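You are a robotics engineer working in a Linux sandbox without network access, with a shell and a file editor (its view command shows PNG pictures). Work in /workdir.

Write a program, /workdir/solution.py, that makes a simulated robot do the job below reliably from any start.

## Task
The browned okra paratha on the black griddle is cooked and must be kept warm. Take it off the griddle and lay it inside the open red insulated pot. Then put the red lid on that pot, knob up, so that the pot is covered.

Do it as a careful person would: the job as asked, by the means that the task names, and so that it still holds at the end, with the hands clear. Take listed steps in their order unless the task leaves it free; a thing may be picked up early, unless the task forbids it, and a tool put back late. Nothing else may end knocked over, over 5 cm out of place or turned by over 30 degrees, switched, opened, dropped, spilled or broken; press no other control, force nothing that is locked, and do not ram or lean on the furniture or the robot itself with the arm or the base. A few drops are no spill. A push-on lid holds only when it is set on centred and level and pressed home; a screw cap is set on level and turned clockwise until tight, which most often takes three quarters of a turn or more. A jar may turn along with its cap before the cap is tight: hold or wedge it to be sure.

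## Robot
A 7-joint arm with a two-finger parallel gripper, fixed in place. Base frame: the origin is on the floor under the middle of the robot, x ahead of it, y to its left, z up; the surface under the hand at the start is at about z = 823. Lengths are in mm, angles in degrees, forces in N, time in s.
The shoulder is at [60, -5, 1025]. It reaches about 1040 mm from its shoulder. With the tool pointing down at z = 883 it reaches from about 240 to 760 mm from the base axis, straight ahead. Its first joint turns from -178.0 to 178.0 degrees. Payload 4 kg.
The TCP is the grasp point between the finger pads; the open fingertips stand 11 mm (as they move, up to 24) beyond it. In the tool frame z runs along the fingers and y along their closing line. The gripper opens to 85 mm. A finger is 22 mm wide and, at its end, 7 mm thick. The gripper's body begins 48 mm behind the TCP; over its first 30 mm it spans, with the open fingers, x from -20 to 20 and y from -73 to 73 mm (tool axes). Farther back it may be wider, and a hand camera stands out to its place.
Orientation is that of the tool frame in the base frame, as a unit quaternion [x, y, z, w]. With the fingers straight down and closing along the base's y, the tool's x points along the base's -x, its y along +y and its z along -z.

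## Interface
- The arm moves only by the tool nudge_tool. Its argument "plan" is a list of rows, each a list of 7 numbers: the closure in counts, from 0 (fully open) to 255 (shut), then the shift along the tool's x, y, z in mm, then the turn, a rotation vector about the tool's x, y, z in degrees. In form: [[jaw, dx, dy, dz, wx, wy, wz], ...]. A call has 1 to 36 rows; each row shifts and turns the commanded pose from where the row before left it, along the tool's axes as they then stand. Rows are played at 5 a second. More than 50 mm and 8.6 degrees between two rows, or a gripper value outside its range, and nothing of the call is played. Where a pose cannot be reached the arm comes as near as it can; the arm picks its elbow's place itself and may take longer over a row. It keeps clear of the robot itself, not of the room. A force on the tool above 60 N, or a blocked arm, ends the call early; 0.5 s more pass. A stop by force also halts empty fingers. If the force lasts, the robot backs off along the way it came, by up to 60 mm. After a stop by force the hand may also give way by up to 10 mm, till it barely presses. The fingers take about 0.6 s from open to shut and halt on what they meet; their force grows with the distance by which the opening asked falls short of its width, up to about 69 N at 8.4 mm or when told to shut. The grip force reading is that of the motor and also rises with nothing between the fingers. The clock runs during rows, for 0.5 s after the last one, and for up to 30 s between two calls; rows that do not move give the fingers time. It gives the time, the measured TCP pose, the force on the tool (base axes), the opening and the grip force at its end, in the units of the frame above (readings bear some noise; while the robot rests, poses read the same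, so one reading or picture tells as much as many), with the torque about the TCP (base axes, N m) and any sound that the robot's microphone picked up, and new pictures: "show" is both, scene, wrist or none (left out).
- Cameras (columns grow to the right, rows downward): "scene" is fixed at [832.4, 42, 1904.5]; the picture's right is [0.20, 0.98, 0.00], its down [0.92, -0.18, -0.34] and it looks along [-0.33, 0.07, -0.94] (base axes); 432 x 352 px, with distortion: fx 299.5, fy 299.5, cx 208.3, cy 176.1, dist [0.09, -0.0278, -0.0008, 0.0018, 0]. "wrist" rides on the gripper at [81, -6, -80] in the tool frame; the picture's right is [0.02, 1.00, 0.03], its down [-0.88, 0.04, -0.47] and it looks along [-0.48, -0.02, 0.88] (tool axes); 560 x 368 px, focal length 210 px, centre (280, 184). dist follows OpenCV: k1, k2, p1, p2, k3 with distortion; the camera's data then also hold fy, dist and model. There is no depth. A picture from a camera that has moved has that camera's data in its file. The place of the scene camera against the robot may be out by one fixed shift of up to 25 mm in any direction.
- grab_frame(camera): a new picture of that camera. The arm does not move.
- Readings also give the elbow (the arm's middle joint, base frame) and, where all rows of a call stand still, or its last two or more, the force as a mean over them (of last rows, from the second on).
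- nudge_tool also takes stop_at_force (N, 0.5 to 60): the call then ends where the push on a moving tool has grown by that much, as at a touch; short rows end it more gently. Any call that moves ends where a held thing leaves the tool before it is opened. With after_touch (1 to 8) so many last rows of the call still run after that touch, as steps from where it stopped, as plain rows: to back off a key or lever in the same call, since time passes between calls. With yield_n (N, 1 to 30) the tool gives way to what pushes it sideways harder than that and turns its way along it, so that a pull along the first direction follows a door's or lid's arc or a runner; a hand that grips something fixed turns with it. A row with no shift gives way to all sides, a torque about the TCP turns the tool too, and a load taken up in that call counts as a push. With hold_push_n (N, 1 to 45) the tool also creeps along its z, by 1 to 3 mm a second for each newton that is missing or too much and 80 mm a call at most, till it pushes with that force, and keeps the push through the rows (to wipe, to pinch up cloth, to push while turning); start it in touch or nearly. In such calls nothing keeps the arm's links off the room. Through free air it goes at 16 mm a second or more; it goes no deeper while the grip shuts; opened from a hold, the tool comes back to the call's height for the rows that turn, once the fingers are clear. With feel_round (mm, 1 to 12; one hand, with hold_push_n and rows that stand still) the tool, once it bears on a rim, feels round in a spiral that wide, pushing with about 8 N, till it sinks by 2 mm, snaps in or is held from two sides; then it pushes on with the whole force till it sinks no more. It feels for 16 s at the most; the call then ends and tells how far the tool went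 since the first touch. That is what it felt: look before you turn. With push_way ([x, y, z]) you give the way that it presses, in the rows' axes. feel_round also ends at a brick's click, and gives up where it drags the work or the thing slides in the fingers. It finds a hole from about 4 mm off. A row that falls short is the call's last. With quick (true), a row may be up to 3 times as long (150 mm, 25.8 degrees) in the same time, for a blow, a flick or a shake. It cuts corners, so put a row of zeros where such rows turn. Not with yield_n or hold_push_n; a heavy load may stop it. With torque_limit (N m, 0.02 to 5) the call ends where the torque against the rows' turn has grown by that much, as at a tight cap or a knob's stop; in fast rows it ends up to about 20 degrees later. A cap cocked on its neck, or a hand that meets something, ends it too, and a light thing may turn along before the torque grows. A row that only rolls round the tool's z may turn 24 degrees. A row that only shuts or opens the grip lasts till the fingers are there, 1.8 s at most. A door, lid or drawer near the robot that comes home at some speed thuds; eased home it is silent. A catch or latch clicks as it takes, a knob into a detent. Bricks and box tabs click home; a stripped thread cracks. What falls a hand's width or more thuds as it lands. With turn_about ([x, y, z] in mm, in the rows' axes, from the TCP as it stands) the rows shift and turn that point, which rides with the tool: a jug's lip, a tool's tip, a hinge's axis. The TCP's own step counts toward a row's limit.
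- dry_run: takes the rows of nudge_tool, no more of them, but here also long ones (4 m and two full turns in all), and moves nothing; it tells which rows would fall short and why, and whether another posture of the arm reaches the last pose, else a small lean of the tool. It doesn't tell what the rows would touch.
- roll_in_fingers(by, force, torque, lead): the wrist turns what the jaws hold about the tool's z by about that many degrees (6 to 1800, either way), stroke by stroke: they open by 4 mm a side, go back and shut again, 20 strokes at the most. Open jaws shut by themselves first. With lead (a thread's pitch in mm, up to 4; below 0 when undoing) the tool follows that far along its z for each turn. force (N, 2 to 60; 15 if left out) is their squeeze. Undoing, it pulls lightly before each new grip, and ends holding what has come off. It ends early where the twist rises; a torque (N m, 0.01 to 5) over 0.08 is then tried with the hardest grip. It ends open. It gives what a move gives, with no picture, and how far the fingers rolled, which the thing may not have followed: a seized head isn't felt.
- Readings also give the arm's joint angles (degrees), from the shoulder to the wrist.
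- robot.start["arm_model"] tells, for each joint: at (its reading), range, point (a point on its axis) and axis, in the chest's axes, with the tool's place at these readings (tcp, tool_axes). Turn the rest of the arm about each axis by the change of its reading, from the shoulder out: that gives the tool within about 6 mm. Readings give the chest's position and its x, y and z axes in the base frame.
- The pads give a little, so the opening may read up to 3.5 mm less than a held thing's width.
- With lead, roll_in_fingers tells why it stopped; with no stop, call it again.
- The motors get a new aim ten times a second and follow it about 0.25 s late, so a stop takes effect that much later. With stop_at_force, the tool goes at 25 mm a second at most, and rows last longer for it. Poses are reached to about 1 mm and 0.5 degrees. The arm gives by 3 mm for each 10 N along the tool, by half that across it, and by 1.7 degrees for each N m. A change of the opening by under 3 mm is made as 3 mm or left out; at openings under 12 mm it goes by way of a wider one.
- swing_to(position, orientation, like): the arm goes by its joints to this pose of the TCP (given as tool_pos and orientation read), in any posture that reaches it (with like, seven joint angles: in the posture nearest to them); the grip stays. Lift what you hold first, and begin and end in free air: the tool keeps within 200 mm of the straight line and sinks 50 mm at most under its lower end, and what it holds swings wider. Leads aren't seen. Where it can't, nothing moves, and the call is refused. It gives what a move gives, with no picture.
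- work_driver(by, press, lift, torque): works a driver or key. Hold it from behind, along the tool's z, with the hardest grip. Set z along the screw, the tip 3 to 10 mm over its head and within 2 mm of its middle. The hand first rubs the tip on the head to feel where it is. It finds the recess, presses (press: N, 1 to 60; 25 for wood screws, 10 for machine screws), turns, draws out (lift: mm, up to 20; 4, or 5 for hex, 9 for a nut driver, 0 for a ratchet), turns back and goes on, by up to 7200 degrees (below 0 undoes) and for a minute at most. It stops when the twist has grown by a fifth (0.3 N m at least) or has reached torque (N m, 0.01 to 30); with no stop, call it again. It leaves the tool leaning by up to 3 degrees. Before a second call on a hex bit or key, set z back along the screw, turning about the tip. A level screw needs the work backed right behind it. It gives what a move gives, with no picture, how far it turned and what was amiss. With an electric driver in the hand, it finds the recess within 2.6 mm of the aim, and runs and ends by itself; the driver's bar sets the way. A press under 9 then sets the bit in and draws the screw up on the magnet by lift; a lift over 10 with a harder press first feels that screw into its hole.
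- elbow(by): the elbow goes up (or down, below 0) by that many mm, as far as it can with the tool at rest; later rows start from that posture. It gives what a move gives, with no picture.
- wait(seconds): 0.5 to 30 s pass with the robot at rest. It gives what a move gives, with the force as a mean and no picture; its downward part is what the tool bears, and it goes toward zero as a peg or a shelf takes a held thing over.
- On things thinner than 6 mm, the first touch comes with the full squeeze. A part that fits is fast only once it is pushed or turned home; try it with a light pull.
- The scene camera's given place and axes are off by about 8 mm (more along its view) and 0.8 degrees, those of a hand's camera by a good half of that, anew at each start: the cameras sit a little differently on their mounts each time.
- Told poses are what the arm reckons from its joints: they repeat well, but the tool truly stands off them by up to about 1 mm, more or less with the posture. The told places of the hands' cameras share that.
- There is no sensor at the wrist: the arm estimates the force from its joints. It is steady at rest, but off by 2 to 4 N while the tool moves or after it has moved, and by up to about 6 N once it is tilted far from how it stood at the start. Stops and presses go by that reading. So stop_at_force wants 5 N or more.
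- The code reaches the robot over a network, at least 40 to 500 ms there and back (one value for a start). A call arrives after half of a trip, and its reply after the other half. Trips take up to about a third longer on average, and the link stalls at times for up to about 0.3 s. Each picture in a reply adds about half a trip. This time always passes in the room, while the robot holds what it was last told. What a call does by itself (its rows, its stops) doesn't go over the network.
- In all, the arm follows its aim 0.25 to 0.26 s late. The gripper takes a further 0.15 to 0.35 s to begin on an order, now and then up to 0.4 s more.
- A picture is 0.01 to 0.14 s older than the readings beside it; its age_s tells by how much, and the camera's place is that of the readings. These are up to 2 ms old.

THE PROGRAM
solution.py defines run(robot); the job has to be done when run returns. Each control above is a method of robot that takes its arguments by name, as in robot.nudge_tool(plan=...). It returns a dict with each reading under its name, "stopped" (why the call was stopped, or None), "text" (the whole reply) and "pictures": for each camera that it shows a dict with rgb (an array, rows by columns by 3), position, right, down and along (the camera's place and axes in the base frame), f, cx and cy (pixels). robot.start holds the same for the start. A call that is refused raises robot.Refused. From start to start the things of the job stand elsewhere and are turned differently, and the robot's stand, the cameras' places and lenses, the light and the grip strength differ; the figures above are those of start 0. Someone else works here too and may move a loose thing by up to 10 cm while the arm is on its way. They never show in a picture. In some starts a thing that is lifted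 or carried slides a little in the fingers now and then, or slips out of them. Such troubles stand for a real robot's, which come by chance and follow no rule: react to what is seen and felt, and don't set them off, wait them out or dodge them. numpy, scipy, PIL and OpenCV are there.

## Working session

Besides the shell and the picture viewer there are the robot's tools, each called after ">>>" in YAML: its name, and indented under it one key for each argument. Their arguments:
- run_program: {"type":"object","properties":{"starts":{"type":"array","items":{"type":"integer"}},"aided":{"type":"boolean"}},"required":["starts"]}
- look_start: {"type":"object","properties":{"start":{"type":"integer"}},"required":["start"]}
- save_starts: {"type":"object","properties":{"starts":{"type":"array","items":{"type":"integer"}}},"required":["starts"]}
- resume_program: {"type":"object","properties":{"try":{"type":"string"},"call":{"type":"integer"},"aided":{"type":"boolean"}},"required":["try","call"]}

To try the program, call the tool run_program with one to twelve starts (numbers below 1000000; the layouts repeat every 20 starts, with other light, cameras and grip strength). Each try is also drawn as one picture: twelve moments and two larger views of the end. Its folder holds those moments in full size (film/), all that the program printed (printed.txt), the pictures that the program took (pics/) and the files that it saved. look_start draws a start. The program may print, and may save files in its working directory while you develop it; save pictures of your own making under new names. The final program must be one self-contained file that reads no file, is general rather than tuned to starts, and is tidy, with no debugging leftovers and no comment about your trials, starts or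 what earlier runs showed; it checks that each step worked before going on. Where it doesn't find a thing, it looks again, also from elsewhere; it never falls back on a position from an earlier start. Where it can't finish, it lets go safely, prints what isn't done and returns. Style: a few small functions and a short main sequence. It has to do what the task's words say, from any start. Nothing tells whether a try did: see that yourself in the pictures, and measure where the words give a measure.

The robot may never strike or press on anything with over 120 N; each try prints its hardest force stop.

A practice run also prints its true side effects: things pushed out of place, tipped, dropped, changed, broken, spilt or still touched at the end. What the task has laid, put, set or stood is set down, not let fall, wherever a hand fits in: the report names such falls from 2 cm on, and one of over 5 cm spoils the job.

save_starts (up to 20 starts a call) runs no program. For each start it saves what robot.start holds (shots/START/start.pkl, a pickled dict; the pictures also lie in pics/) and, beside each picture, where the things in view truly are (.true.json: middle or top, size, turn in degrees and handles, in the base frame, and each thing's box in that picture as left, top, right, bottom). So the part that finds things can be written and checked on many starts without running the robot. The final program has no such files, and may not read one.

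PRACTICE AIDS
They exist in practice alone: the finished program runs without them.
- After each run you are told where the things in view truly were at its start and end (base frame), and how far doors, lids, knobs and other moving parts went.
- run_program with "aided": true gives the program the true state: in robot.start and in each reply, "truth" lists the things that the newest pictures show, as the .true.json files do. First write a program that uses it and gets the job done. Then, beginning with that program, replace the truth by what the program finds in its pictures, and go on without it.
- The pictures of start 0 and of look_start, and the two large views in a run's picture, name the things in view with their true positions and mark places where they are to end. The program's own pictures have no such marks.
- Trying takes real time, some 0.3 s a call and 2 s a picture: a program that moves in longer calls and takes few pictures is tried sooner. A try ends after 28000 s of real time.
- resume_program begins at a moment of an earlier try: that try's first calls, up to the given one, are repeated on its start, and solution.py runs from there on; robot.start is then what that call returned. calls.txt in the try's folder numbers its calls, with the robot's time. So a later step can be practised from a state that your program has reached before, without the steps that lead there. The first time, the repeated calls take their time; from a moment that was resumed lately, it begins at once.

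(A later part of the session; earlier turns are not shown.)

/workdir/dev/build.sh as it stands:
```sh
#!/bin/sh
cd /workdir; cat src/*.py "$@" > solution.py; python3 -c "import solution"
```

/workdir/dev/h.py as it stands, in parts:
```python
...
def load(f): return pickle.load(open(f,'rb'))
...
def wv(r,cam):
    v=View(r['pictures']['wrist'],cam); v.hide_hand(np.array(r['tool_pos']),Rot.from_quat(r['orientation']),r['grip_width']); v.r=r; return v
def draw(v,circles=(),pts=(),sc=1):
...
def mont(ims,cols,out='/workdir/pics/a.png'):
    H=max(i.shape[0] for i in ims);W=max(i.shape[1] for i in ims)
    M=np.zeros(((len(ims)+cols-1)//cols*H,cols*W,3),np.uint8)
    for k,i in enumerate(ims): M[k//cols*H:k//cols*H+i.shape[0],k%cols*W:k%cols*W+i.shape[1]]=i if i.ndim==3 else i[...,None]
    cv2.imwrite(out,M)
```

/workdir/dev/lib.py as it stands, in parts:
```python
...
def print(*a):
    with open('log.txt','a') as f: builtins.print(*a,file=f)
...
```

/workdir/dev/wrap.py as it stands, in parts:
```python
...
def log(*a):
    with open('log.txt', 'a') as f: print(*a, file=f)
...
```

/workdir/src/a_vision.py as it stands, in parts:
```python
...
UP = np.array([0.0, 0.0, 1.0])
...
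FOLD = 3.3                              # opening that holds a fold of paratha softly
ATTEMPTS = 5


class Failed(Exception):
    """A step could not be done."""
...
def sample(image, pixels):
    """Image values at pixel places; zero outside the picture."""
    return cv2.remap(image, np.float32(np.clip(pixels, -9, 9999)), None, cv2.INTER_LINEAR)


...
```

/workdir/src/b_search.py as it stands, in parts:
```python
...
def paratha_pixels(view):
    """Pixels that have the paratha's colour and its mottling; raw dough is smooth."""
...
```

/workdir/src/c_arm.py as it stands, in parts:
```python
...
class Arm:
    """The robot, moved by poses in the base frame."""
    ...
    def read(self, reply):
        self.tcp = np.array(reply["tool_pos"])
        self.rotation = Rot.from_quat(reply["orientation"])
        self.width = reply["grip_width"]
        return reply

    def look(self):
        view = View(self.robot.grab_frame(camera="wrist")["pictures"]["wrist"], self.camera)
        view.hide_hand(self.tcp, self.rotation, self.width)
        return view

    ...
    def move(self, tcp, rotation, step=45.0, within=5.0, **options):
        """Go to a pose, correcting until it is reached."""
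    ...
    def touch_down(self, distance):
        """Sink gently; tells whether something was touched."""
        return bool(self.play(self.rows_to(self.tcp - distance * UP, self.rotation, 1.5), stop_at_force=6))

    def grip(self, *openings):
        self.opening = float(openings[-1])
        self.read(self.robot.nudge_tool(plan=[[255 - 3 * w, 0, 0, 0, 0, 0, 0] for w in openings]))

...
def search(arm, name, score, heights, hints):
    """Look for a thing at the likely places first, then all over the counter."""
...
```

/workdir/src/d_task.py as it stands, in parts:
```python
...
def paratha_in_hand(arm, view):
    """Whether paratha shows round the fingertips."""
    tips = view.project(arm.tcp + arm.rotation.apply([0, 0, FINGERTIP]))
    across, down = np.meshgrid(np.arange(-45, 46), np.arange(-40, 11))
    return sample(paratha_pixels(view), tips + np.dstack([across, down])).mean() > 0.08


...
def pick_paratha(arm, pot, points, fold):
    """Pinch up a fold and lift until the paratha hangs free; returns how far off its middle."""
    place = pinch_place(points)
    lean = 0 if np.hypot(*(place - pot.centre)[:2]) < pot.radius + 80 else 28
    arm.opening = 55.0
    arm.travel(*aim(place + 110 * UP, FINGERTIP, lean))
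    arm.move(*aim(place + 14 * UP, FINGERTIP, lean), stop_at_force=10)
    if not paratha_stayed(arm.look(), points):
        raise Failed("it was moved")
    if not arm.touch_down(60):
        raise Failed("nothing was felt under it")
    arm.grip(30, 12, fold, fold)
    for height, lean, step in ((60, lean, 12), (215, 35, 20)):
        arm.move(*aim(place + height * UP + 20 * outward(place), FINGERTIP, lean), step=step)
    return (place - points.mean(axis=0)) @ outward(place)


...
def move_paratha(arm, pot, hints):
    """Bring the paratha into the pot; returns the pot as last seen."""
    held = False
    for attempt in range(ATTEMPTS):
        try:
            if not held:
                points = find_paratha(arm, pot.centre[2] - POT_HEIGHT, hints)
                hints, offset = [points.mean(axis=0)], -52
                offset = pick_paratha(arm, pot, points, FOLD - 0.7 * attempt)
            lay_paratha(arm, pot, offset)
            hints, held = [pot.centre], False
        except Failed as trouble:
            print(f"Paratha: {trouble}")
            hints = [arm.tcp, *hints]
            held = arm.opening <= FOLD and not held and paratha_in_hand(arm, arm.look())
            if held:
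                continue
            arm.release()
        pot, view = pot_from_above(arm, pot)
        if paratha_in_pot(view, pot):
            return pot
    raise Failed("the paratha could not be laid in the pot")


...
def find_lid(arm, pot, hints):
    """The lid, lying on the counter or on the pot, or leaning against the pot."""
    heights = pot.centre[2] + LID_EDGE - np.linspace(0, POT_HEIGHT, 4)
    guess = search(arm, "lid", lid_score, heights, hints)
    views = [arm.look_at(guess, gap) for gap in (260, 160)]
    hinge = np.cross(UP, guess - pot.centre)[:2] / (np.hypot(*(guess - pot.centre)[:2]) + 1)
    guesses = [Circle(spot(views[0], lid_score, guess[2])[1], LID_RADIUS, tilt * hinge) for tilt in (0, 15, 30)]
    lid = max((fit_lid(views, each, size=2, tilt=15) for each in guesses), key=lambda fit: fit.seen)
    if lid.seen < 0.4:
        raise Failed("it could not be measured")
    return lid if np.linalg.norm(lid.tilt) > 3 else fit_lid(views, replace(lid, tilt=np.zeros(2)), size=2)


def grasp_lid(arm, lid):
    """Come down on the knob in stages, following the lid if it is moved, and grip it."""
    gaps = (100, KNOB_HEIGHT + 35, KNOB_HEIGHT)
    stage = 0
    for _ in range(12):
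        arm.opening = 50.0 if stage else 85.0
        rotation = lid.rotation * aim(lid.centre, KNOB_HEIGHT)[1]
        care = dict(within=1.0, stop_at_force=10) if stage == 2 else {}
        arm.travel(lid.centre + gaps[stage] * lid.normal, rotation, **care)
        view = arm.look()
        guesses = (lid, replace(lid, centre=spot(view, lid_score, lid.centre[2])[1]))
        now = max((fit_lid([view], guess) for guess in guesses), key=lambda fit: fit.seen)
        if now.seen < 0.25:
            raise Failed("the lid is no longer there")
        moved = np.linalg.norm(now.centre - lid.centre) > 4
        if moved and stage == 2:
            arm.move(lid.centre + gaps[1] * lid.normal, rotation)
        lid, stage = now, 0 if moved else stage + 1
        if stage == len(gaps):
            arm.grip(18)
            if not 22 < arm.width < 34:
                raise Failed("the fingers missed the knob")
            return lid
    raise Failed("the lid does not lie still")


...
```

```bash
cd /workdir && grep -n 'pic\|##' runs/018_start119/log.txt | awk '/paratha_in_pot/{f=1} f' | cut -c1-70 | head -30; grep -B3 -A3 'nudge 4  t.* w [0-9]\.' runs/018_start119/log.txt | sed 's/ j \[.*\]//' | cut -c1-150 | tail -32; cat > dev/v.py <<'E'
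exec(open('/workdir/dev/h.py').read())
ims=[]
for a in sys.argv[2:]:
    d,n=a.split(':')
    for k in n.split(','):
        im=load(glob.glob(f'/workdir/runs/{d}/r{int(k):03d}.pkl')[0])['pictures']['wrist']['rgb'][...,::-1].copy(); cv2.putText(im,d+':'+k,(3,14),0,.5,(0,255,255)); ims.append(im)
mont(ims,int(sys.argv[1]))
E
```

```text
61:  ## paratha_in_pot  False
63:42 pic  <tha [ 670 -296  837] t866.0 y> <lid [319 325 837] t0 y-87.
64:  ## spot paratha_score 0.79 [ 628.  -298.   881.3]
65:  ## search  [ 628.  -298.   881.3]
67:44 pic  <tha [ 670 -296  837] t866.0 y> <lid [319 325 837] t0 y-87.
69:46 pic  <tha [ 670 -296  837] t866.0 y> <lid [319 325 837] t0 y-87.
70:  ## find_paratha  538 [ 664.9 -294.5  845.8]
71:  ## pinch_place  [ 645.4 -277.4  852.3]
74:49 pic  <tha [ 670 -296  837] t866.0 y> <lid [319 325 837] t0 y-87.
75:  ## paratha_stayed  True
79:  ## pick_paratha FAILED stopped in row 7: the held thing left the 
80:53 pic  <tha [ 672 -307  837] t864.0 y> <lid [319 325 837] t0 y-87.
81:  ## paratha_in_hand  True
84:56 pic  <tha [ 672 -306  837] t863.0 y> <lid [319 325 837] t0 y-87.
85:  ## paratha_in_hand  False
86:  ## lay_paratha FAILED it is not in the fingers
91:61 pic  <tha [ 672 -306  837] t863.0 y> <lid [319 325 837] t0 y-87.
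92:  ## pot_from_above  [ 280.4 -272.9  887.3] r115.7 tilt[0. 0.] seen
93:  ## paratha_in_pot  False
95:63 pic  <tha [ 672 -306  837] t863.0 y> <lid [319 325 837] t0 y-87.
96:  ## spot paratha_score 0.79 [ 636.  -326.   881.3]
97:  ## search  [ 636.  -326.   881.3]
99:65 pic  <tha [ 672 -306  837] t863.0 y> <lid [319 325 837] t0 y-87.
101:67 pic  <tha [ 672 -306  837] t863.0 y> <lid [319 325 837] t0 y-87
102:  ## find_paratha  529 [ 669.7 -314.1  849.6]
103:  ## pinch_place  [ 635.4 -291.9  854.3]
106:70 pic  <tha [ 672 -306  837] t863.0 y> <lid [319 325 837] t0 y-87
107:  ## paratha_stayed  True
113:  ## pick_paratha  -40.61696090419762
116:78 pic  <tha [ 367 -394 1058] t1136.0 y> <lid [319 325 837] t0 y-8
24 pic  <tha [ 879 -178  951] t955.0 y> <lid [319 325 837] t0 y-87.0> <ole [ 281 -273  854] t0 y101.0>
  ## paratha_stayed  True
25 nudge 36 {'stop_at_force': 6} t 53.6 p [812.9, -163.6, 971.0] f [0.6, 0.7, 0.2] w 55.2 0.2 stopped in row 19: the force on the tool changed by as m
26 nudge 4  t 56.9 p [813.1, -163.9, 974.3] f [1.0, -0.7, 3.5] w 2.0 8.9  
27 nudge 6  t 59.8 p [831.8, -166.5, 1031.3] f [0.5, 0.1, -2.7] w 2.0 7.4  
28 nudge 8  t 62.3 p [828.3, -164.9, 1187.6] f [1.3, 0.8, -3.1] w 2.0 7.6  
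  ## pick_paratha  -56.263443772422
--
78 pic  <tha [ 367 -394 1058] t1136.0 y> <lid [319 325 837] t0 y-87.0> <ole [ 281 -273  854] t0 y101.0>
  ## paratha_in_hand  True
  ## spot pot_score 0.29 [ 284.  -274.   887.3]
79 nudge 4  t 163.7 p [367.9, -381.6, 1061.7] f [0.1, -1.0, -4.4] w 9.2 86.0  
80 nudge 7  t 166.1 p [311.9, -311.0, 1030.4] f [1.4, -2.4, -5.2] w 9.2 85.9  
81 nudge 6  t 168.2 p [291.3, -286.6, 978.0] f [1.2, 1.5, 4.3] w 9.2 86.2  
82 nudge 7  t 170.5 p [270.2, -260.3, 913.3] f [4.2, -2.8, 19.2] w 14.0 85.5  
```

```bash
cd /workdir && sed -n '76,78p;108,112p' runs/018_start119/log.txt | sed 's/ j \[.*\]//' | cut -c1-150; grep -A6 'spot paratha_score' runs/018_start116/log.txt | grep 'pic' | cut -c1-10 | head -2;  grep -A6 'spot paratha_score' runs/018_start118/log.txt | grep 'pic' | cut -c1-10 | head -2; python3 dev/v.py 3 018_start117:46,59,61 018_start119:44,49,70
```

```text
50 nudge 36 {'stop_at_force': 6} t 105.0 p [634.6, -273.7, 849.4] f [-0.2, -2.4, 1.8] w 55.2 0.9 stopped in row 30: the force on the tool changed by a
51 nudge 4  t 108.0 p [635.5, -273.9, 855.7] f [-1.9, 0.6, 8.9] w 23.2 71.2  
52 nudge 7  t 110.5 p [651.7, -284.0, 926.0] f [0.6, -0.7, -2.2] w 2.8 0.0 stopped in row 7: the held thing left the tool; the commanded pose is now t
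71 nudge 36 {'stop_at_force': 6} t 147.0 p [625.3, -287.2, 847.7] f [-0.1, 1.0, 1.8] w 55.2 0.4 stopped in row 33: the force on the tool changed by as
72 nudge 4  t 149.9 p [626.8, -288.1, 856.9] f [-0.5, 3.1, 10.5] w 23.2 77.6  
73 nudge 7  t 152.8 p [639.0, -303.3, 929.1] f [-2.0, 0.9, 4.0] w 13.2 65.8  
74 nudge 1  t 153.9 p [643.5, -296.1, 934.6] f [-2.1, -1.6, 1.4] w 12.0 58.3  
75 nudge 8  t 156.5 p [639.1, -296.2, 1086.0] f [0.3, -0.4, -7.6] w 9.2 85.7  
49 pic  <t
51 pic  <t
52 pic  <t
54 pic  <t
```

View /workdir/pics/a.png

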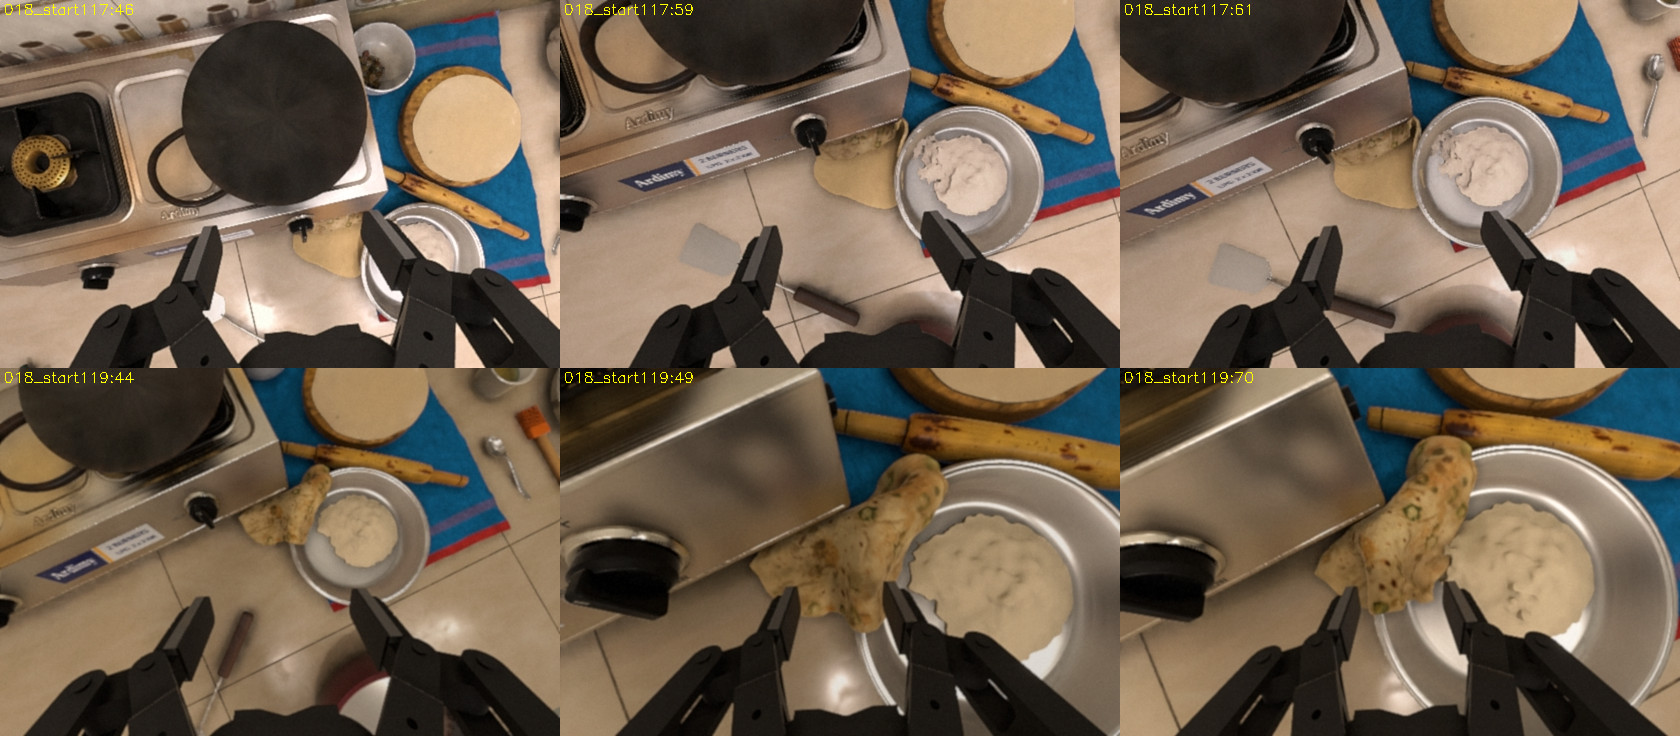

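```bash
cd /workdir && python3 - <<'E'
def sub(p,a,b):
    s=open(p).read(); assert s.count(a)==1,(p,a); open(p,'w').write(s.replace(a,b))
sub('src/c_arm.py','''        self.width = reply["grip_width"]
''','''        self.width, self.squeeze = reply["grip_width"], reply["gripper_force"]
''')
p='src/d_task.py'
sub(p,'''    """Whether paratha shows round the fingertips."""
''','''    """Whether the fingers feel something thin, and paratha shows round their tips."""
''')
sub(p,'''    return sample(paratha_pixels(view), tips + np.dstack([across, down])).mean() > 0.08
''','''    shown = sample(paratha_pixels(view), tips + np.dstack([across, down])).mean()
    return arm.squeeze > 1.2 and arm.width < THICKEST_FOLD and shown > 0.08
''')
sub(p,'''    arm.grip(30, 12, fold, fold)
''','''    arm.grip(30, 12, fold, fold)
    if arm.width > THICKEST_FOLD:
        raise Failed("the fingers caught something else")
''')
sub(p,'FOLD - 0.7 * attempt','FOLD - 0.8 * bool(attempt)')
sub(p,'''np.linalg.norm(lid.tilt) > 3 else''','''np.linalg.norm(lid.tilt) > 1.5 else''')
sub(p,'''moved = np.linalg.norm(now.centre - lid.centre) > 4''','''moved = np.linalg.norm((now.centre - lid.centre) * [1, 1, 0.5]) > 4''')
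sub('src/a_vision.py','''ATTEMPTS = 5
''','''THICKEST_FOLD = 9.0
ATTEMPTS = 5
''')
E
grep -h -B1 '## find_lid' runs/017_*/log.txt runs/018_*/log.txt >/dev/null; grep -h -B2 '## find_lid' runs/017_*/log.txt | awk 'NR%4==1' | cut -c1-90; dev/build.sh dev/wrap.py
```

```text
  ## fit_lid  [316.1 430.8 830.9] r119.4 tilt[0.  1.2] seen0.98
  ## fit_lid  [335.9 385.3 826.8] r119.4 tilt[0.3 1.2] seen0.93
  ## fit_lid  [306.  160.4 822.5] r120.3 tilt[0.  1.5] seen0.95
  ## fit_lid  [273.9 325.1 831.7] r119.9 tilt[-0.2  0.6] seen0.93
  ## fit_lid  [314.4 111.5 829.9] r120.4 tilt[-0.1  1.2] seen0.97
  ## fit_lid  [ 280.9 -196.9  826.2] r118.9 tilt[0.4 0.5] seen0.88
  ## fit_lid  [273.2  88.1 828.7] r119.2 tilt[0.1 0.8] seen0.93
  ## fit_lid  [273.3 344.7 823. ] r120.4 tilt[-0.8  1.4] seen0.90
  ## fit_lid  [293.9 -13.5 818.1] r120.0 tilt[-0.   0.1] seen0.94
  ## fit_lid  [297.  260.7 837.4] r119.2 tilt[-0.2  1.3] seen0.94
```

>>> run_program:
  starts: [130,131,132,133,134,135,136,137,138,139,140,141]
  aided: true

```text
start 130: the program ran to its end; ended at 109 s after 75 calls; force stops 0; side effects: none; picture: runs/019_start130/film.png
truly, at the start (base frame, mm): okra paratha middle [916.0, -126.0, 949.0]; casserole top [348.0, -133.0, 825.0], turned -90.0 degrees; casserole lid middle [327.0, 119.0, 835.0], turned -163.0 degrees; insulated bread casserole middle [348.0, -133.0, 852.0], turned -90.0 degrees; steel turner middle [513.0, 51.0, 825.0], turned -89.0 degrees; right burner knob middle [746.0, -141.0, 892.0], turned to 0.0 degrees (shut 0.0, open 170.0); steel flour plate middle [628.0, -352.0, 838.0], turned -88.0 degrees
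truly, at the end (base frame, mm): casserole lid middle [349.0, -133.0, 898.0], turned 163.0 degrees; insulated bread casserole middle [349.0, -133.0, 852.0], turned -89.0 degrees; steel turner middle [513.0, 51.0, 825.0], turned -89.0 degrees; steel flour plate middle [628.0, -352.0, 838.0], turned -88.0 degrees; right burner knob middle [746.0, -141.0, 892.0], turned to 0.0 degrees (shut 0.0, open 170.0)
truly, parts that move: right burner knob turns from 0 (shut) to 170 (open) degrees: 0 at the start, 0 to 0 on the way, 0 at the end; left burner knob turns from 0 (shut) to 170 (open) degrees: 0 at the start, 0 to 0 on the way, 0 at the end; lighter plunger slides from 0 (shut) to 14 (open) mm: -0 at the start, -0 to -0 on the way, -0 at the end
Done: the paratha is in the pot and the lid is on.

start 131: the program ran to its end; ended at 113 s after 74 calls; force stops 0; side effects: none; picture: runs/019_start131/film.png
truly, at the start (base frame, mm): okra paratha middle [871.0, -269.0, 956.0]; casserole top [264.0, -457.0, 831.0], turned -78.0 degrees; casserole lid middle [289.0, 106.0, 842.0], turned -105.0 degrees; insulated bread casserole middle [264.0, -457.0, 859.0], turned -78.0 degrees; steel turner middle [488.0, -106.0, 831.0], turned -95.0 degrees
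truly, at the end (base frame, mm): casserole lid middle [261.0, -457.0, 905.0], turned 179.0 degrees; steel flour plate middle [553.0, -449.0, 844.0], turned -96.0 degrees; steel turner middle [488.0, -106.0, 831.0], turned -95.0 degrees
truly, parts that move: right burner knob turns from 0 (shut) to 170 (open) degrees: 0 at the start, 0 to 0 on the way, 0 at the end; left burner knob turns from 0 (shut) to 170 (open) degrees: 0 at the start, 0 to 0 on the way, 0 at the end
Done: the paratha is in the pot and the lid is on.

start 132: the program ran to its end; ended at 147 s after 110 calls; force stops 0; side effects: none; picture: runs/019_start132/film.png
truly, at the start (base frame, mm): okra paratha middle [659.0, -643.0, 956.0]; casserole top [103.0, -410.0, 831.0], turned -116.0 degrees; casserole lid middle [402.0, -38.0, 842.0], turned -63.0 degrees; insulated bread casserole middle [103.0, -410.0, 859.0], turned -116.0 degrees; steel turner middle [465.0, -248.0, 831.0], turned -135.0 degrees
truly, at the end (base frame, mm): casserole lid middle [103.0, -409.0, 905.0], turned -130.0 degrees; insulated bread casserole middle [103.0, -409.0, 859.0], turned -113.0 degrees; steel flour plate middle [296.0, -594.0, 844.0], turned -133.0 degrees; steel turner middle [465.0, -248.0, 831.0], turned -135.0 degrees; wooden rolling pin middle [312.0, -727.0, 844.0], turned -170.0 degrees
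truly, parts that move: right burner knob turns from 0 (shut) to 170 (open) degrees: 0 at the start, 0 to 0 on the way, 0 at the end; left burner knob turns from 0 (shut) to 170 (open) degrees: 0 at the start, 0 to 0 on the way, 0 at the end; lighter plunger slides from 0 (shut) to 14 (open) mm: -0 at the start, -0 to -0 on the way, -0 at the end
Lid: stopped in row 7: the held thing left the tool; the commanded pose is now the measured one
Lid: stopped in row 5: the held thing left the tool; the commanded pose is now the measured one
Done: the paratha is in the pot and the lid is on.

start 133: the program ran to its end; ended at 129 s after 86 calls; force stops 0; side effects: none; picture: runs/019_start133/film.png
truly, at the start (base frame, mm): okra paratha middle [894.0, -154.0, 954.0]; casserole top [346.0, -342.0, 830.0], turned -105.0 degrees; casserole lid middle [292.0, 108.0, 840.0], turned 102.0 degrees; insulated bread casserole middle [346.0, -342.0, 857.0], turned -105.0 degrees; steel turner middle [502.0, 43.0, 830.0], turned -90.0 degrees; left burner knob middle [726.0, 168.0, 896.0], turned to 0.0 degrees (shut 0.0, open 170.0); lighter plunger middle [555.0, 368.0, 833.0], slid to -0.0 (shut 0.0, open 14.0)
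truly, at the end (base frame, mm): casserole lid middle [346.0, -344.0, 903.0], turned 30.0 degrees; steel flour plate middle [595.0, -365.0, 842.0], turned -90.0 degrees; wooden rolling pin middle [697.0, -451.0, 842.0], turned -128.0 degrees; steel turner middle [502.0, 43.0, 830.0], turned -90.0 degrees
truly, parts that move: left burner knob turns from 0 (shut) to 170 (open) degrees: 0 at the start, 0 to 0 on the way, 0 at the end; lighter plunger slides from 0 (shut) to 14 (open) mm: -0 at the start, -0 to -0 on the way, -0 at the end; right burner knob turns from 0 (shut) to 170 (open) degrees: 0 at the start, 0 to 0 on the way, 0 at the end
Lid: stopped in row 7: the held thing left the tool; the commanded pose is now the measured one
Done: the paratha is in the pot and the lid is on.

start 134: the program ran to its end; ended at 130 s after 80 calls; force stops 0; side effects: none; picture: runs/019_start134/film.png
truly, at the start (base frame, mm): okra paratha middle [870.0, -250.0, 957.0]; casserole top [270.0, -384.0, 832.0], turned 83.0 degrees; casserole lid middle [323.0, 70.0, 843.0], turned -82.0 degrees; insulated bread casserole middle [270.0, -384.0, 860.0], turned 83.0 degrees; steel turner middle [539.0, -63.0, 832.0], turned -142.0 degrees; left burner knob middle [728.0, 84.0, 899.0], turned to 0.0 degrees (shut 0.0, open 170.0)
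truly, at the end (base frame, mm): casserole lid middle [271.0, -385.0, 906.0], turned -141.0 degrees; insulated bread casserole middle [271.0, -385.0, 860.0], turned 83.0 degrees; steel flour plate middle [555.0, -437.0, 845.0], turned -95.0 degrees; steel turner middle [539.0, -63.0, 832.0], turned -142.0 degrees
truly, parts that move: left burner knob turns from 0 (shut) to 170 (open) degrees: 0 at the start, 0 to 0 on the way, 0 at the end; right burner knob turns from 0 (shut) to 170 (open) degrees: 0 at the start, 0 to 0 on the way, 0 at the end; lighter plunger slides from 0 (shut) to 14 (open) mm: -0 at the start, -0 to -0 on the way, -0 at the end
Done: the paratha is in the pot and the lid is on.

start 135: the program ran to its end; ended at 134 s after 74 calls; force stops 0; side effects: none; picture: runs/019_start135/film.png
truly, at the start (base frame, mm): okra paratha middle [881.0, -117.0, 943.0]; casserole top [266.0, -296.0, 818.0], turned -176.0 degrees; casserole lid middle [303.0, 240.0, 829.0], turned -18.0 degrees; insulated bread casserole middle [266.0, -296.0, 846.0], turned -176.0 degrees; steel turner middle [472.0, -8.0, 818.0], turned -86.0 degrees; right burner knob middle [711.0, -127.0, 885.0], turned to 0.0 degrees (shut 0.0, open 170.0)
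truly, at the end (base frame, mm): casserole lid middle [267.0, -296.0, 892.0], turned -102.0 degrees; steel turner middle [472.0, -8.0, 818.0], turned -86.0 degrees; steel flour plate middle [586.0, -334.0, 831.0], turned -89.0 degrees; top utensil drawer middle [401.0, -243.0, 671.0], slid to 0.0 (shut 0.0, open 475.0)
truly, parts that move: right burner knob turns from 0 (shut) to 170 (open) degrees: 0 at the start, 0 to 0 on the way, 0 at the end; top utensil drawer slides from 0 (shut) to 475 (open) mm: 0 at the start, 0 to 0 on the way, 0 at the end; left burner knob turns from 0 (shut) to 170 (open) degrees: 0 at the start, 0 to 0 on the way, 0 at the end; lighter plunger slides from 0 (shut) to 14 (open) mm: -0 at the start, -0 to -0 on the way, -0 at the end
Done: the paratha is in the pot and the lid is on.

start 136: the program ran to its end; ended at 130 s after 92 calls; force stops 0; side effects: none; picture: runs/019_start136/film.png
truly, at the start (base frame, mm): okra paratha middle [501.0, -790.0, 952.0]; casserole top [21.0, -405.0, 828.0], turned -63.0 degrees; casserole lid middle [332.0, -145.0, 838.0], turned -128.0 degrees; insulated bread casserole middle [21.0, -405.0, 855.0], turned -63.0 degrees; steel turner middle [360.0, -434.0, 828.0], turned -138.0 degrees
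truly, at the end (base frame, mm): casserole lid middle [22.0, -406.0, 901.0], turned -177.0 degrees; insulated bread casserole middle [21.0, -405.0, 855.0], turned -63.0 degrees; steel turner middle [360.0, -434.0, 828.0], turned -138.0 degrees; steel flour plate middle [145.0, -702.0, 840.0], turned -139.0 degrees
truly, parts that move: right burner knob turns from 0 (shut) to 170 (open) degrees: 0 at the start, 0 to 0 on the way, 0 at the end; lighter plunger slides from 0 (shut) to 14 (open) mm: -0 at the start, -0 to -0 on the way, -0 at the end; left burner knob turns from 0 (shut) to 170 (open) degrees: 0 at the start, 0 to 0 on the way, 0 at the end
Lid: stopped in row 5: the held thing left the tool; the commanded pose is now the measured one
Done: the paratha is in the pot and the lid is on.

start 137: the program ran to its end; ended at 101 s after 75 calls; force stops 0; side effects: none; picture: runs/019_start137/film.png
truly, at the start (base frame, mm): okra paratha middle [917.0, -126.0, 959.0]; casserole top [317.0, -173.0, 835.0], turned -6.0 degrees; casserole lid middle [323.0, 105.0, 845.0], turned 96.0 degrees; insulated bread casserole middle [317.0, -173.0, 862.0], turned -6.0 degrees; steel turner middle [560.0, 5.0, 835.0], turned -133.0 degrees
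truly, at the end (base frame, mm): casserole lid middle [317.0, -172.0, 908.0], turned 36.0 degrees; steel turner middle [560.0, 5.0, 835.0], turned -133.0 degrees; steel flour plate middle [618.0, -337.0, 847.0], turned -90.0 degrees
truly, parts that move: left burner knob turns from 0 (shut) to 170 (open) degrees: 0 at the start, 0 to 0 on the way, 0 at the end; right burner knob turns from 0 (shut) to 170 (open) degrees: 0 at the start, 0 to 0 on the way, 0 at the end; lighter plunger slides from 0 (shut) to 14 (open) mm: -0 at the start, -0 to -0 on the way, -0 at the end
Done: the paratha is in the pot and the lid is on.

start 138: the program ran to its end; ended at 121 s after 77 calls; force stops 0; side effects: none; picture: runs/019_start138/film.png
truly, at the start (base frame, mm): okra paratha middle [914.0, -95.0, 959.0]; casserole top [316.0, -278.0, 834.0], turned -42.0 degrees; casserole lid middle [341.0, 117.0, 845.0], turned -84.0 degrees; insulated bread casserole middle [316.0, -278.0, 862.0], turned -42.0 degrees; steel turner middle [549.0, 27.0, 834.0], turned -138.0 degrees
truly, at the end (base frame, mm): casserole lid middle [317.0, -279.0, 908.0], turned -131.0 degrees; steel flour plate middle [608.0, -296.0, 847.0], turned -92.0 degrees; steel turner middle [549.0, 27.0, 834.0], turned -138.0 degrees
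truly, parts that move: left burner knob turns from 0 (shut) to 170 (open) degrees: 0 at the start, 0 to 0 on the way, 0 at the end; right burner knob turns from 0 (shut) to 170 (open) degrees: 0 at the start, 0 to 0 on the way, 0 at the end; lighter plunger slides from 0 (shut) to 14 (open) mm: -0 at the start, -0 to -0 on the way, -0 at the end
Done: the paratha is in the pot and the lid is on.

start 139: the program ran to its end; ended at 110 s after 69 calls; force stops 0; side effects: none; picture: runs/019_start139/film.png
truly, at the start (base frame, mm): okra paratha middle [879.0, -178.0, 951.0]; casserole top [281.0, -273.0, 826.0], turned 101.0 degrees; casserole lid middle [319.0, 325.0, 837.0], turned -87.0 degrees; insulated bread casserole middle [281.0, -273.0, 854.0], turned 101.0 degrees; steel turner middle [444.0, -37.0, 826.0], turned -50.0 degrees; left burner knob middle [719.0, 148.0, 893.0], turned to 0.0 degrees (shut 0.0, open 170.0); right burner knob middle [708.0, -180.0, 893.0], turned to 0.0 degrees (shut 0.0, open 170.0); lighter plunger middle [553.0, 353.0, 829.0], slid to -0.0 (shut 0.0, open 14.0)
truly, at the end (base frame, mm): casserole lid middle [282.0, -273.0, 900.0], turned 170.0 degrees; insulated bread casserole middle [281.0, -273.0, 854.0], turned 101.0 degrees; steel turner middle [444.0, -37.0, 826.0], turned -50.0 degrees; steel flour plate middle [574.0, -381.0, 839.0], turned -92.0 degrees
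truly, parts that move: left burner knob turns from 0 (shut) to 170 (open) degrees: 0 at the start, 0 to 0 on the way, 0 at the end; right burner knob turns from 0 (shut) to 170 (open) degrees: 0 at the start, 0 to 0 on the way, 0 at the end; lighter plunger slides from 0 (shut) to 14 (open) mm: -0 at the start, -0 to -0 on the way, -0 at the end
Done: the paratha is in the pot and the lid is on.

start 140: the program ran to its end; ended at 105 s after 75 calls; force stops 0; side effects: none; picture: runs/019_start140/film.png
truly, at the start (base frame, mm): okra paratha middle [911.0, 172.0, 955.0]; casserole top [334.0, 68.0, 831.0], turned 9.0 degrees; casserole lid middle [314.0, 431.0, 841.0], turned -72.0 degrees; insulated bread casserole middle [334.0, 68.0, 858.0], turned 9.0 degrees; steel turner middle [491.0, 351.0, 831.0], turned -88.0 degrees; right burner knob middle [741.0, 151.0, 897.0], turned to 0.0 degrees (shut 0.0, open 170.0); steel flour plate middle [631.0, -64.0, 843.0], turned -86.0 degrees
truly, at the end (base frame, mm): casserole lid middle [334.0, 68.0, 904.0], turned -109.0 degrees; insulated bread casserole middle [334.0, 68.0, 858.0], turned 8.0 degrees; steel turner middle [491.0, 351.0, 831.0], turned -88.0 degrees; steel flour plate middle [631.0, -64.0, 843.0], turned -86.0 degrees; top utensil drawer middle [440.0, 15.0, 684.0], slid to -0.0 (shut 0.0, open 475.0)
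truly, parts that move: right burner knob turns from 0 (shut) to 170 (open) degrees: 0 at the start, 0 to 0 on the way, 0 at the end; top utensil drawer slides from 0 (shut) to 475 (open) mm: -0 at the start, -0 to -0 on the way, -0 at the end; left burner knob turns from 0 (shut) to 170 (open) degrees: 0 at the start, 0 to 0 on the way, 0 at the end; lighter plunger slides from 0 (shut) to 14 (open) mm: -0 at the start, -0 to -0 on the way, -0 at the end
Done: the paratha is in the pot and the lid is on.

start 141: the program ran to its end; ended at 197 s after 132 calls; force stops 0; side effects: none; picture: runs/019_start141/film.png
truly, at the start (base frame, mm): okra paratha middle [916.0, 148.0, 951.0]; casserole top [301.0, -13.0, 826.0], turned -91.0 degrees; casserole lid middle [334.0, 386.0, 837.0], turned 82.0 degrees; insulated bread casserole middle [301.0, -13.0, 854.0], turned -91.0 degrees; steel turner middle [518.0, 319.0, 826.0], turned -87.0 degrees
truly, at the end (base frame, mm): casserole lid middle [300.0, -13.0, 900.0], turned 30.0 degrees; insulated bread casserole middle [300.0, -13.0, 854.0], turned -100.0 degrees; steel flour plate middle [617.0, -63.0, 839.0], turned -91.0 degrees; steel turner middle [518.0, 319.0, 826.0], turned -87.0 degrees
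truly, parts that move: right burner knob turns from 0 (shut) to 170 (open) degrees: 0 at the start, 0 to 0 on the way, 0 at the end; left burner knob turns from 0 (shut) to 170 (open) degrees: 0 at the start, 0 to 0 on the way, 0 at the end; lighter plunger slides from 0 (shut) to 14 (open) mm: -0 at the start, -0 to -0 on the way, -0 at the end
Paratha: it is not in the fingers
Paratha: it is not in the fingers
Done: the paratha is in the pot and the lid is on.
```

```bash
cd /workdir && python3 dev/summ.py 019 | cut -c1-200; awk '/paratha_stayed/{f=1} f' runs/019_start141/log.txt | sed 's/ j \[[^]]*\]//; s/<lid.*//' | cut -c1-130 | head -14; for s in 132 133 136; do grep -B2 -A7 'nudge.*left the tool' runs/019_start$s/log.txt | grep 'left the\|pic\|grasp_lid' | grep -v FAILED | sed 's/ j \[[^]]*\]//; s/<tha[^>]*>//; s/: the held.*one//' | cut -c1-170; done
```

```text
start130 pinch 3.6/2.2 fz1.2 held:True('3.6', '2.2') inpot:True [ 1 -5  3] top+13 knob 27.2/81.5 fz2.7 twists 2
start131 pinch 3.1/2.2 fz2.6 held:True('3.1', '2.5') inpot:True [ 0 -6  3] top+15 knob 27.7/78.3 fz0.3 twists 2
start132 pinch 2.3/7.0 fz0.9 held:True('2.3', '6.2') inpot:True [-3 -3  2] top+15 knob 27.5/65.2 fz-0.1 
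     seat_lid FAILED stopped in row 7: the held thing left the tool; the commanded pose is now the measured one
     knob 27.5/64.9 fz-0.9 
     seat_lid FAILED stopped in row 5: the held thing left the tool; the commanded pose is now the measured one
     knob 27.3/64.7 fz2.8 twists 2
start133 pinch 2.5/6.7 fz2.7 held:True('2.5', '6.5') inpot:True [-3 -4  2] top+9 knob 27.7/30.0 fz1.2 
     seat_lid FAILED stopped in row 7: the held thing left the tool; the commanded pose is now the measured one
     knob 27.2/29.4 fz2.8 twists 0
start134 pinch 2.3/7.8 fz-0.1 held:True('2.3', '7.6') inpot:True [-2 -6  2] top+13 knob 27.5/74.0 fz9.6 twists 1
start135 pinch 3.2/2.9 fz3.3 held:True('3.2', '3.2') inpot:True [ 1 -6  3] top+18 knob 27.2/28.7 fz1.0 twists 2
start136 pinch 2.1/9.3 fz0.9 held:True('2.1', '8.4') inpot:True [-4 -1  3] top+9 knob 27.3/58.7 fz-0.3 
     seat_lid FAILED stopped in row 5: the held thing left the tool; the commanded pose is now the measured one
     knob 27.3/58.8 fz2.3 twists 0
start137 pinch 3.2/3.6 fz2.0 held:True('3.2', '3.1') inpot:True [ 2 -6  3] top+16 knob 27.6/26.1 fz1.5 twists 0
start138 pinch 0.8/35.2 fz2.5 held:True('3.2', '2.8') inpot:True [-4 -2  2] top+10 knob 27.6/45.5 fz9.8 twists 1
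start139 pinch 2.9/6.9 fz2.8 held:True('2.3', '6.1') inpot:True [-3 -5  2] top+10 knob 27.5/49.1 fz0.5 twists 0
start140 pinch 3.6/2.4 fz4.8 held:True('3.6', '2.9') inpot:True [4 5 3] top+24 knob 26.9/84.9 fz3.9 twists 3
start141 pinch 1.1/0.1 fz2.3 held:False('2.5', '0.1') 
     lay_paratha FAILED it is not in the fingers
     held:False('2.5', '0.1') inpot:False [612 163 124] top+133 pinch 1.4/1.1 fz2.8 held:False('1.4', '0.1') 
     lay_paratha FAILED it is not in the fingers
     held:False('1.4', '0.1') inpot:False [611 159 124] top+135 pinch 1.4/18.0 fz1.9 held:True('1.4', '18.0') inpot:True [-8  6  5] top+33 knob 26.6/87.8 fz1.5 twists 4
  ## paratha_stayed  True
25 nudge 36 {'stop_at_force': 6} t 41.2 p [852.5, 136.4, 970.5] f [-0.1, 0.1, 2.3] w 55.1 0.1 stopped in row 17: the force on the 
26 nudge 4  t 48.7 p [852.1, 136.7, 975.9] f [-0.7, -0.2, 6.4] w 1.1 0.1  
27 nudge 5  t 50.3 p [869.9, 139.1, 1024.3] f [-1.3, 0.4, -0.6] w 2.5 0.0  
28 nudge 1  t 51.1 p [869.7, 140.3, 1030.1] f [-0.8, 0.7, -0.8] w 2.5 0.0  
29 nudge 8  t 53.2 p [865.9, 139.1, 1180.2] f [-1.0, 0.2, -0.8] w 2.5 0.1  
  ## pick_paratha  -56.001389505843754
30 nudge 16  t 57.0 p [450.4, -22.3, 1143.1] f [0.2, -0.4, -0.6] w 2.5 0.0  
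31 nudge 3  t 58.2 p [404.5, -19.3, 1126.2] f [1.3, -0.6, 0.0] w 2.5 0.1  
32 pic  <tha [913 150 951] t960.0 y> 
  ## paratha_in_hand  False
  ## lay_paratha FAILED it is not in the fingers
33 pic  <tha [913 150 951] t960.0 y> 
  ## paratha_in_hand  False
  ## grasp_lid  [402.  -39.3 832.6] r118.5 tilt[0. 0.] seen0.40
55 nudge 7  t 88.2 p [402.9, -38.9, 955.3] f [0.7, -0.5, -1.3] w 17.6 0.0 stopped in row 7 
60 pic   <lid [403 -38 842] t0 y-66.0> <ole [ 103 -410  859] t0 y-116.0>
  ## grasp_lid  [403.1 -38.3 832.5] r118.6 tilt[0. 0.] seen0.39
72 nudge 7  t 104.2 p [403.0, -38.1, 926.2] f [0.8, 2.3, -0.5] w 17.6 0.0 stopped in row 5 
77 pic   <lid [404 -37 842] t0 y-67.0> <ole [ 103 -410  859] t0 y-116.0>
  ## grasp_lid  [292.9 107.9 830.3] r119.2 tilt[0. 0.] seen0.52
54 nudge 7  t 91.5 p [294.1, 108.5, 951.0] f [-1.0, -0.2, -1.1] w 17.9 0.0 stopped in row 7 
59 pic   <lid [294 107 840] t0 y104.0> <ole [ 346 -342  857] t0 y-105.0>
  ## grasp_lid  [ 333.  -146.   828.9] r119.4 tilt[0. 0.] seen0.53
56 nudge 7  t 89.7 p [333.4, -146.7, 911.3] f [1.2, 0.2, -1.0] w 17.7 0.0 stopped in row 5 
61 pic   <lid [ 332 -145  838] t0 y-127.0> <ole [  21 -405  855] t0 y-63.0>
```

View /workdir/pics/a.png

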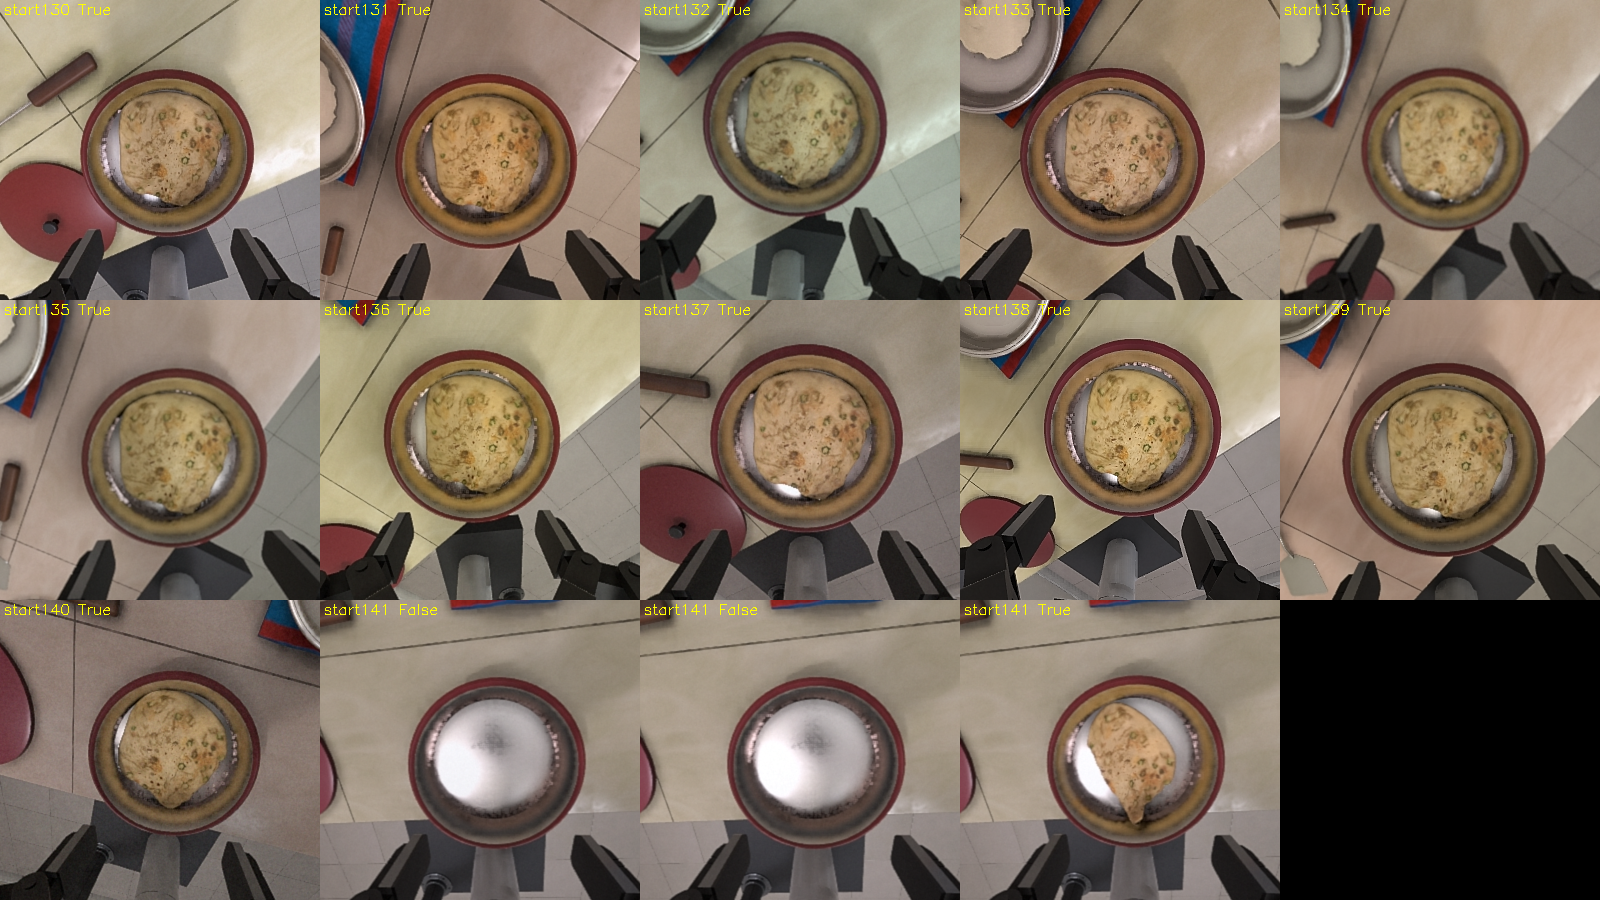

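```bash
cd /workdir && for d in runs/019_* runs/017_*; do python3 - $d <<'E'
import sys,re,numpy as np
L=open(sys.argv[1]+'/log.txt').read().split('\n')
P=lambda l:(float(re.search(r' t (\S+)',l)[1]),np.array(eval(re.search(r' p (\[.*?\])',l)[1])),eval(re.search(r' f (\[.*?\])',l)[1]),re.search(r' w (\S+ \S+)',l)[1])
for i,l in enumerate(L):
    if '## pinch_place' in l:
        pl=np.array(re.search(r'\[(.*)\]',l)[1].split(),float)
        tru=np.array(re.search(r'<tha \[(.*?)\]',[x for x in L[:i] if '<tha' in x][-1])[1].split(),float)
        j=next(k for k in range(i,len(L)) if "'stop_at_force': 6" in L[k])
        a,b=P(L[j]),P(L[j+1]); c=P([x for x in L[:j] if ' nudge ' in x][-1]); n=P(L[j+2])
        print(sys.argv[1][-3:],'off',np.round(pl-tru),'f0 %.1f touch dz %.1f f %.1f | dt %.1f dz %.1f f %.1f w %s | %s'%(c[2][2],a[1][2]-tru[2],a[2][2],b[0]-a[0],b[1][2]-tru[2],b[2][2],b[3],n[3]))
E
done
```

```text
130 off [-52.   8.  -0.] f0 0.1 touch dz 21.6 f 1.2 | dt 3.9 dz 24.5 f 3.7 w 3.6 2.2 | 3.6 1.3
131 off [-51.  16.  -0.] f0 0.6 touch dz 20.3 f 2.6 | dt 3.7 dz 23.4 f 5.2 w 3.1 2.2 | 3.1 2.9
132 off [-35.  37.  -3.] f0 -0.2 touch dz 19.3 f 0.9 | dt 3.4 dz 23.2 f 4.4 w 2.3 7.0 | 2.3 5.5
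133 off [-50.  12.  -4.] f0 2.0 touch dz 21.5 f 2.7 | dt 2.6 dz 24.9 f 5.3 w 2.5 6.7 | 2.5 6.8
134 off [-50.  17.   1.] f0 -1.6 touch dz 20.9 f -0.1 | dt 11.3 dz 24.1 f 1.8 w 2.3 7.8 | 2.3 7.3
135 off [-53.   4.   4.] f0 2.1 touch dz 23.3 f 3.3 | dt 3.9 dz 26.2 f 6.5 w 3.2 2.9 | 3.2 3.0
136 off [-25.  45.   1.] f0 -0.4 touch dz 20.8 f 0.9 | dt 3.0 dz 24.0 f 4.2 w 2.1 9.3 | 2.1 8.8
137 off [-53.   8.   2.] f0 0.9 touch dz 21.5 f 2.0 | dt 2.7 dz 24.8 f 4.9 w 3.2 3.6 | 3.2 2.6
138 off [-50.   9.  -6.] f0 1.6 touch dz 21.3 f 2.5 | dt 4.6 dz 24.9 f 5.7 w 0.8 35.2 | 3.2 2.8
139 off [-51.  12.   0.] f0 2.2 touch dz 20.4 f 2.8 | dt 3.0 dz 24.0 f 6.9 w 2.9 6.9 | 2.3 6.1
140 off [-52.  -9.   4.] f0 2.3 touch dz 22.0 f 4.8 | dt 3.9 dz 25.0 f 8.9 w 3.6 2.4 | 3.6 2.1
141 off [-53.  -9.  -1.] f0 0.9 touch dz 19.5 f 2.3 | dt 7.5 dz 24.9 f 6.4 w 1.1 0.1 | 2.5 0.0
141 off [-44. -28.  -3.] f0 -1.0 touch dz 21.4 f 2.8 | dt 8.6 dz 24.4 f 4.3 w 1.4 1.1 | 1.4 0.1
141 off [-27. -22.  -1.] f0 0.5 touch dz 19.4 f 1.9 | dt 3.6 dz 23.2 f 4.6 w 1.4 18.0 | 1.4 17.8
100 off [-54. -12.   0.] f0 -0.5 touch dz 21.0 f 2.9 | dt 4.2 dz 24.5 f 5.5 w 2.6 6.7 | 2.6 6.1
101 off [-54.  -7.   2.] f0 0.1 touch dz 20.4 f 0.9 | dt 3.0 dz 24.0 f 3.1 w 2.9 4.2 | 2.9 3.8
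102 off [-53.  10.  -2.] f0 0.6 touch dz 20.4 f 1.2 | dt 3.6 dz 23.4 f 4.6 w 2.5 9.2 | 2.0 7.9
103 off [-55.   2.  -2.] f0 2.1 touch dz 20.7 f 2.1 | dt 3.2 dz 24.0 f 5.3 w 1.6 12.6 | 1.6 11.4
104 off [-54.   8.   1.] f0 0.0 touch dz 20.9 f 2.5 | dt 3.1 dz 24.3 f 4.3 w 2.0 8.4 | 2.0 8.0
105 off [-21.  51.   4.] f0 -1.2 touch dz 20.4 f -0.2 | dt 4.0 dz 23.3 f 3.2 w 2.5 7.8 | 2.0 6.7
106 off [-53.  14.  -0.] f0 1.0 touch dz 20.9 f 4.0 | dt 7.0 dz 24.1 f 6.3 w 2.3 5.7 | 2.3 5.4
107 off [-53.   8.   0.] f0 -1.3 touch dz 21.1 f 1.2 | dt 4.2 dz 24.5 f 4.3 w 3.2 4.9 | 2.8 4.4
108 off [-53.   8.  -1.] f0 0.0 touch dz 21.4 f 1.5 | dt 2.5 dz 24.4 f 5.8 w 2.0 11.0 | 3.1 2.3
109 off [-51.   7.   2.] f0 1.7 touch dz 21.2 f 3.5 | dt 3.1 dz 24.4 f 5.1 w 2.4 5.9 | 2.4 6.3
```

```bash
cd /workdir; sed -n '22,27p' runs/019_start141/calls.txt | cut -c1-140; cat > dev/x_b.py <<'E'
def trial(rec):
    arm=Arm(rec); arm.opening=55.
    arm.touch_down(60); arm.look()
    for w in (40,28,18,10,3.3):
        arm.grip(w); arm.look()
    arm.move(arm.tcp+15*UP,arm.rotation,step=10); arm.look()
    arm.move(arm.tcp+30*UP,arm.rotation,step=10); arm.look()
E
dev/build.sh dev/wrap.py dev/x_b.py
```

```text
22 32.0 s nudge_tool
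23 37.1 s nudge_tool
24 37.2 s grab_frame
25 41.2 s nudge_tool
26 48.7 s nudge_tool
27 50.3 s nudge_tool
```

>>> resume_program:
  try: "019_start141"
  call: 24
  aided: true

```text
start 141: the program ran to its end; ended at 52 s after 17 calls; force stops 0; side effects: none; picture: runs/020_start141/film.png
truly, at the start (base frame, mm): okra paratha middle [916.0, 148.0, 951.0]; casserole top [301.0, -13.0, 826.0], turned -91.0 degrees; casserole lid middle [334.0, 386.0, 837.0], turned 82.0 degrees; insulated bread casserole middle [301.0, -13.0, 854.0], turned -91.0 degrees; steel turner middle [518.0, 319.0, 826.0], turned -87.0 degrees
truly, at the end (base frame, mm): okra paratha middle [916.0, 143.0, 951.0]; casserole top [301.0, -13.0, 826.0], turned -91.0 degrees; casserole lid middle [334.0, 386.0, 837.0], turned 82.0 degrees; insulated bread casserole middle [301.0, -13.0, 854.0], turned -91.0 degrees; iron griddle pan middle [917.0, 172.0, 955.0], turned -91.0 degrees; gas stove middle [908.0, 312.0, 873.0], turned -91.0 degrees; fried okra slice middle [996.0, -24.0, 837.0], turned 127.0 degrees; fried okra slice middle [979.0, -56.0, 839.0], turned 91.0 degrees; fried okra slice middle [965.0, -65.0, 834.0], turned 54.0 degrees; fried okra slice middle [1006.0, -57.0, 840.0], turned -170.0 degrees; white bowl middle [1000.0, -64.0, 845.0], turned -91.0 degrees; fried okra slice middle [992.0, -67.0, 833.0], turned 149.0 degrees; fried okra slice middle [995.0, -73.0, 837.0], turned 169.0 degrees; fried okra slice middle [1014.0, -62.0, 836.0], turned 171.0 degrees; fried okra slice middle [987.0, -77.0, 828.0], turned 166.0 degrees; fried okra slice middle [991.0, -87.0, 831.0], turned -176.0 degrees
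truly, parts that move: right burner knob turns from 0 (shut) to 170 (open) degrees: 0 at the start, 0 to 0 on the way, 0 at the end; left burner knob turns from 0 (shut) to 170 (open) degrees: 0 at the start, 0 to 0 on the way, 0 at the end
```

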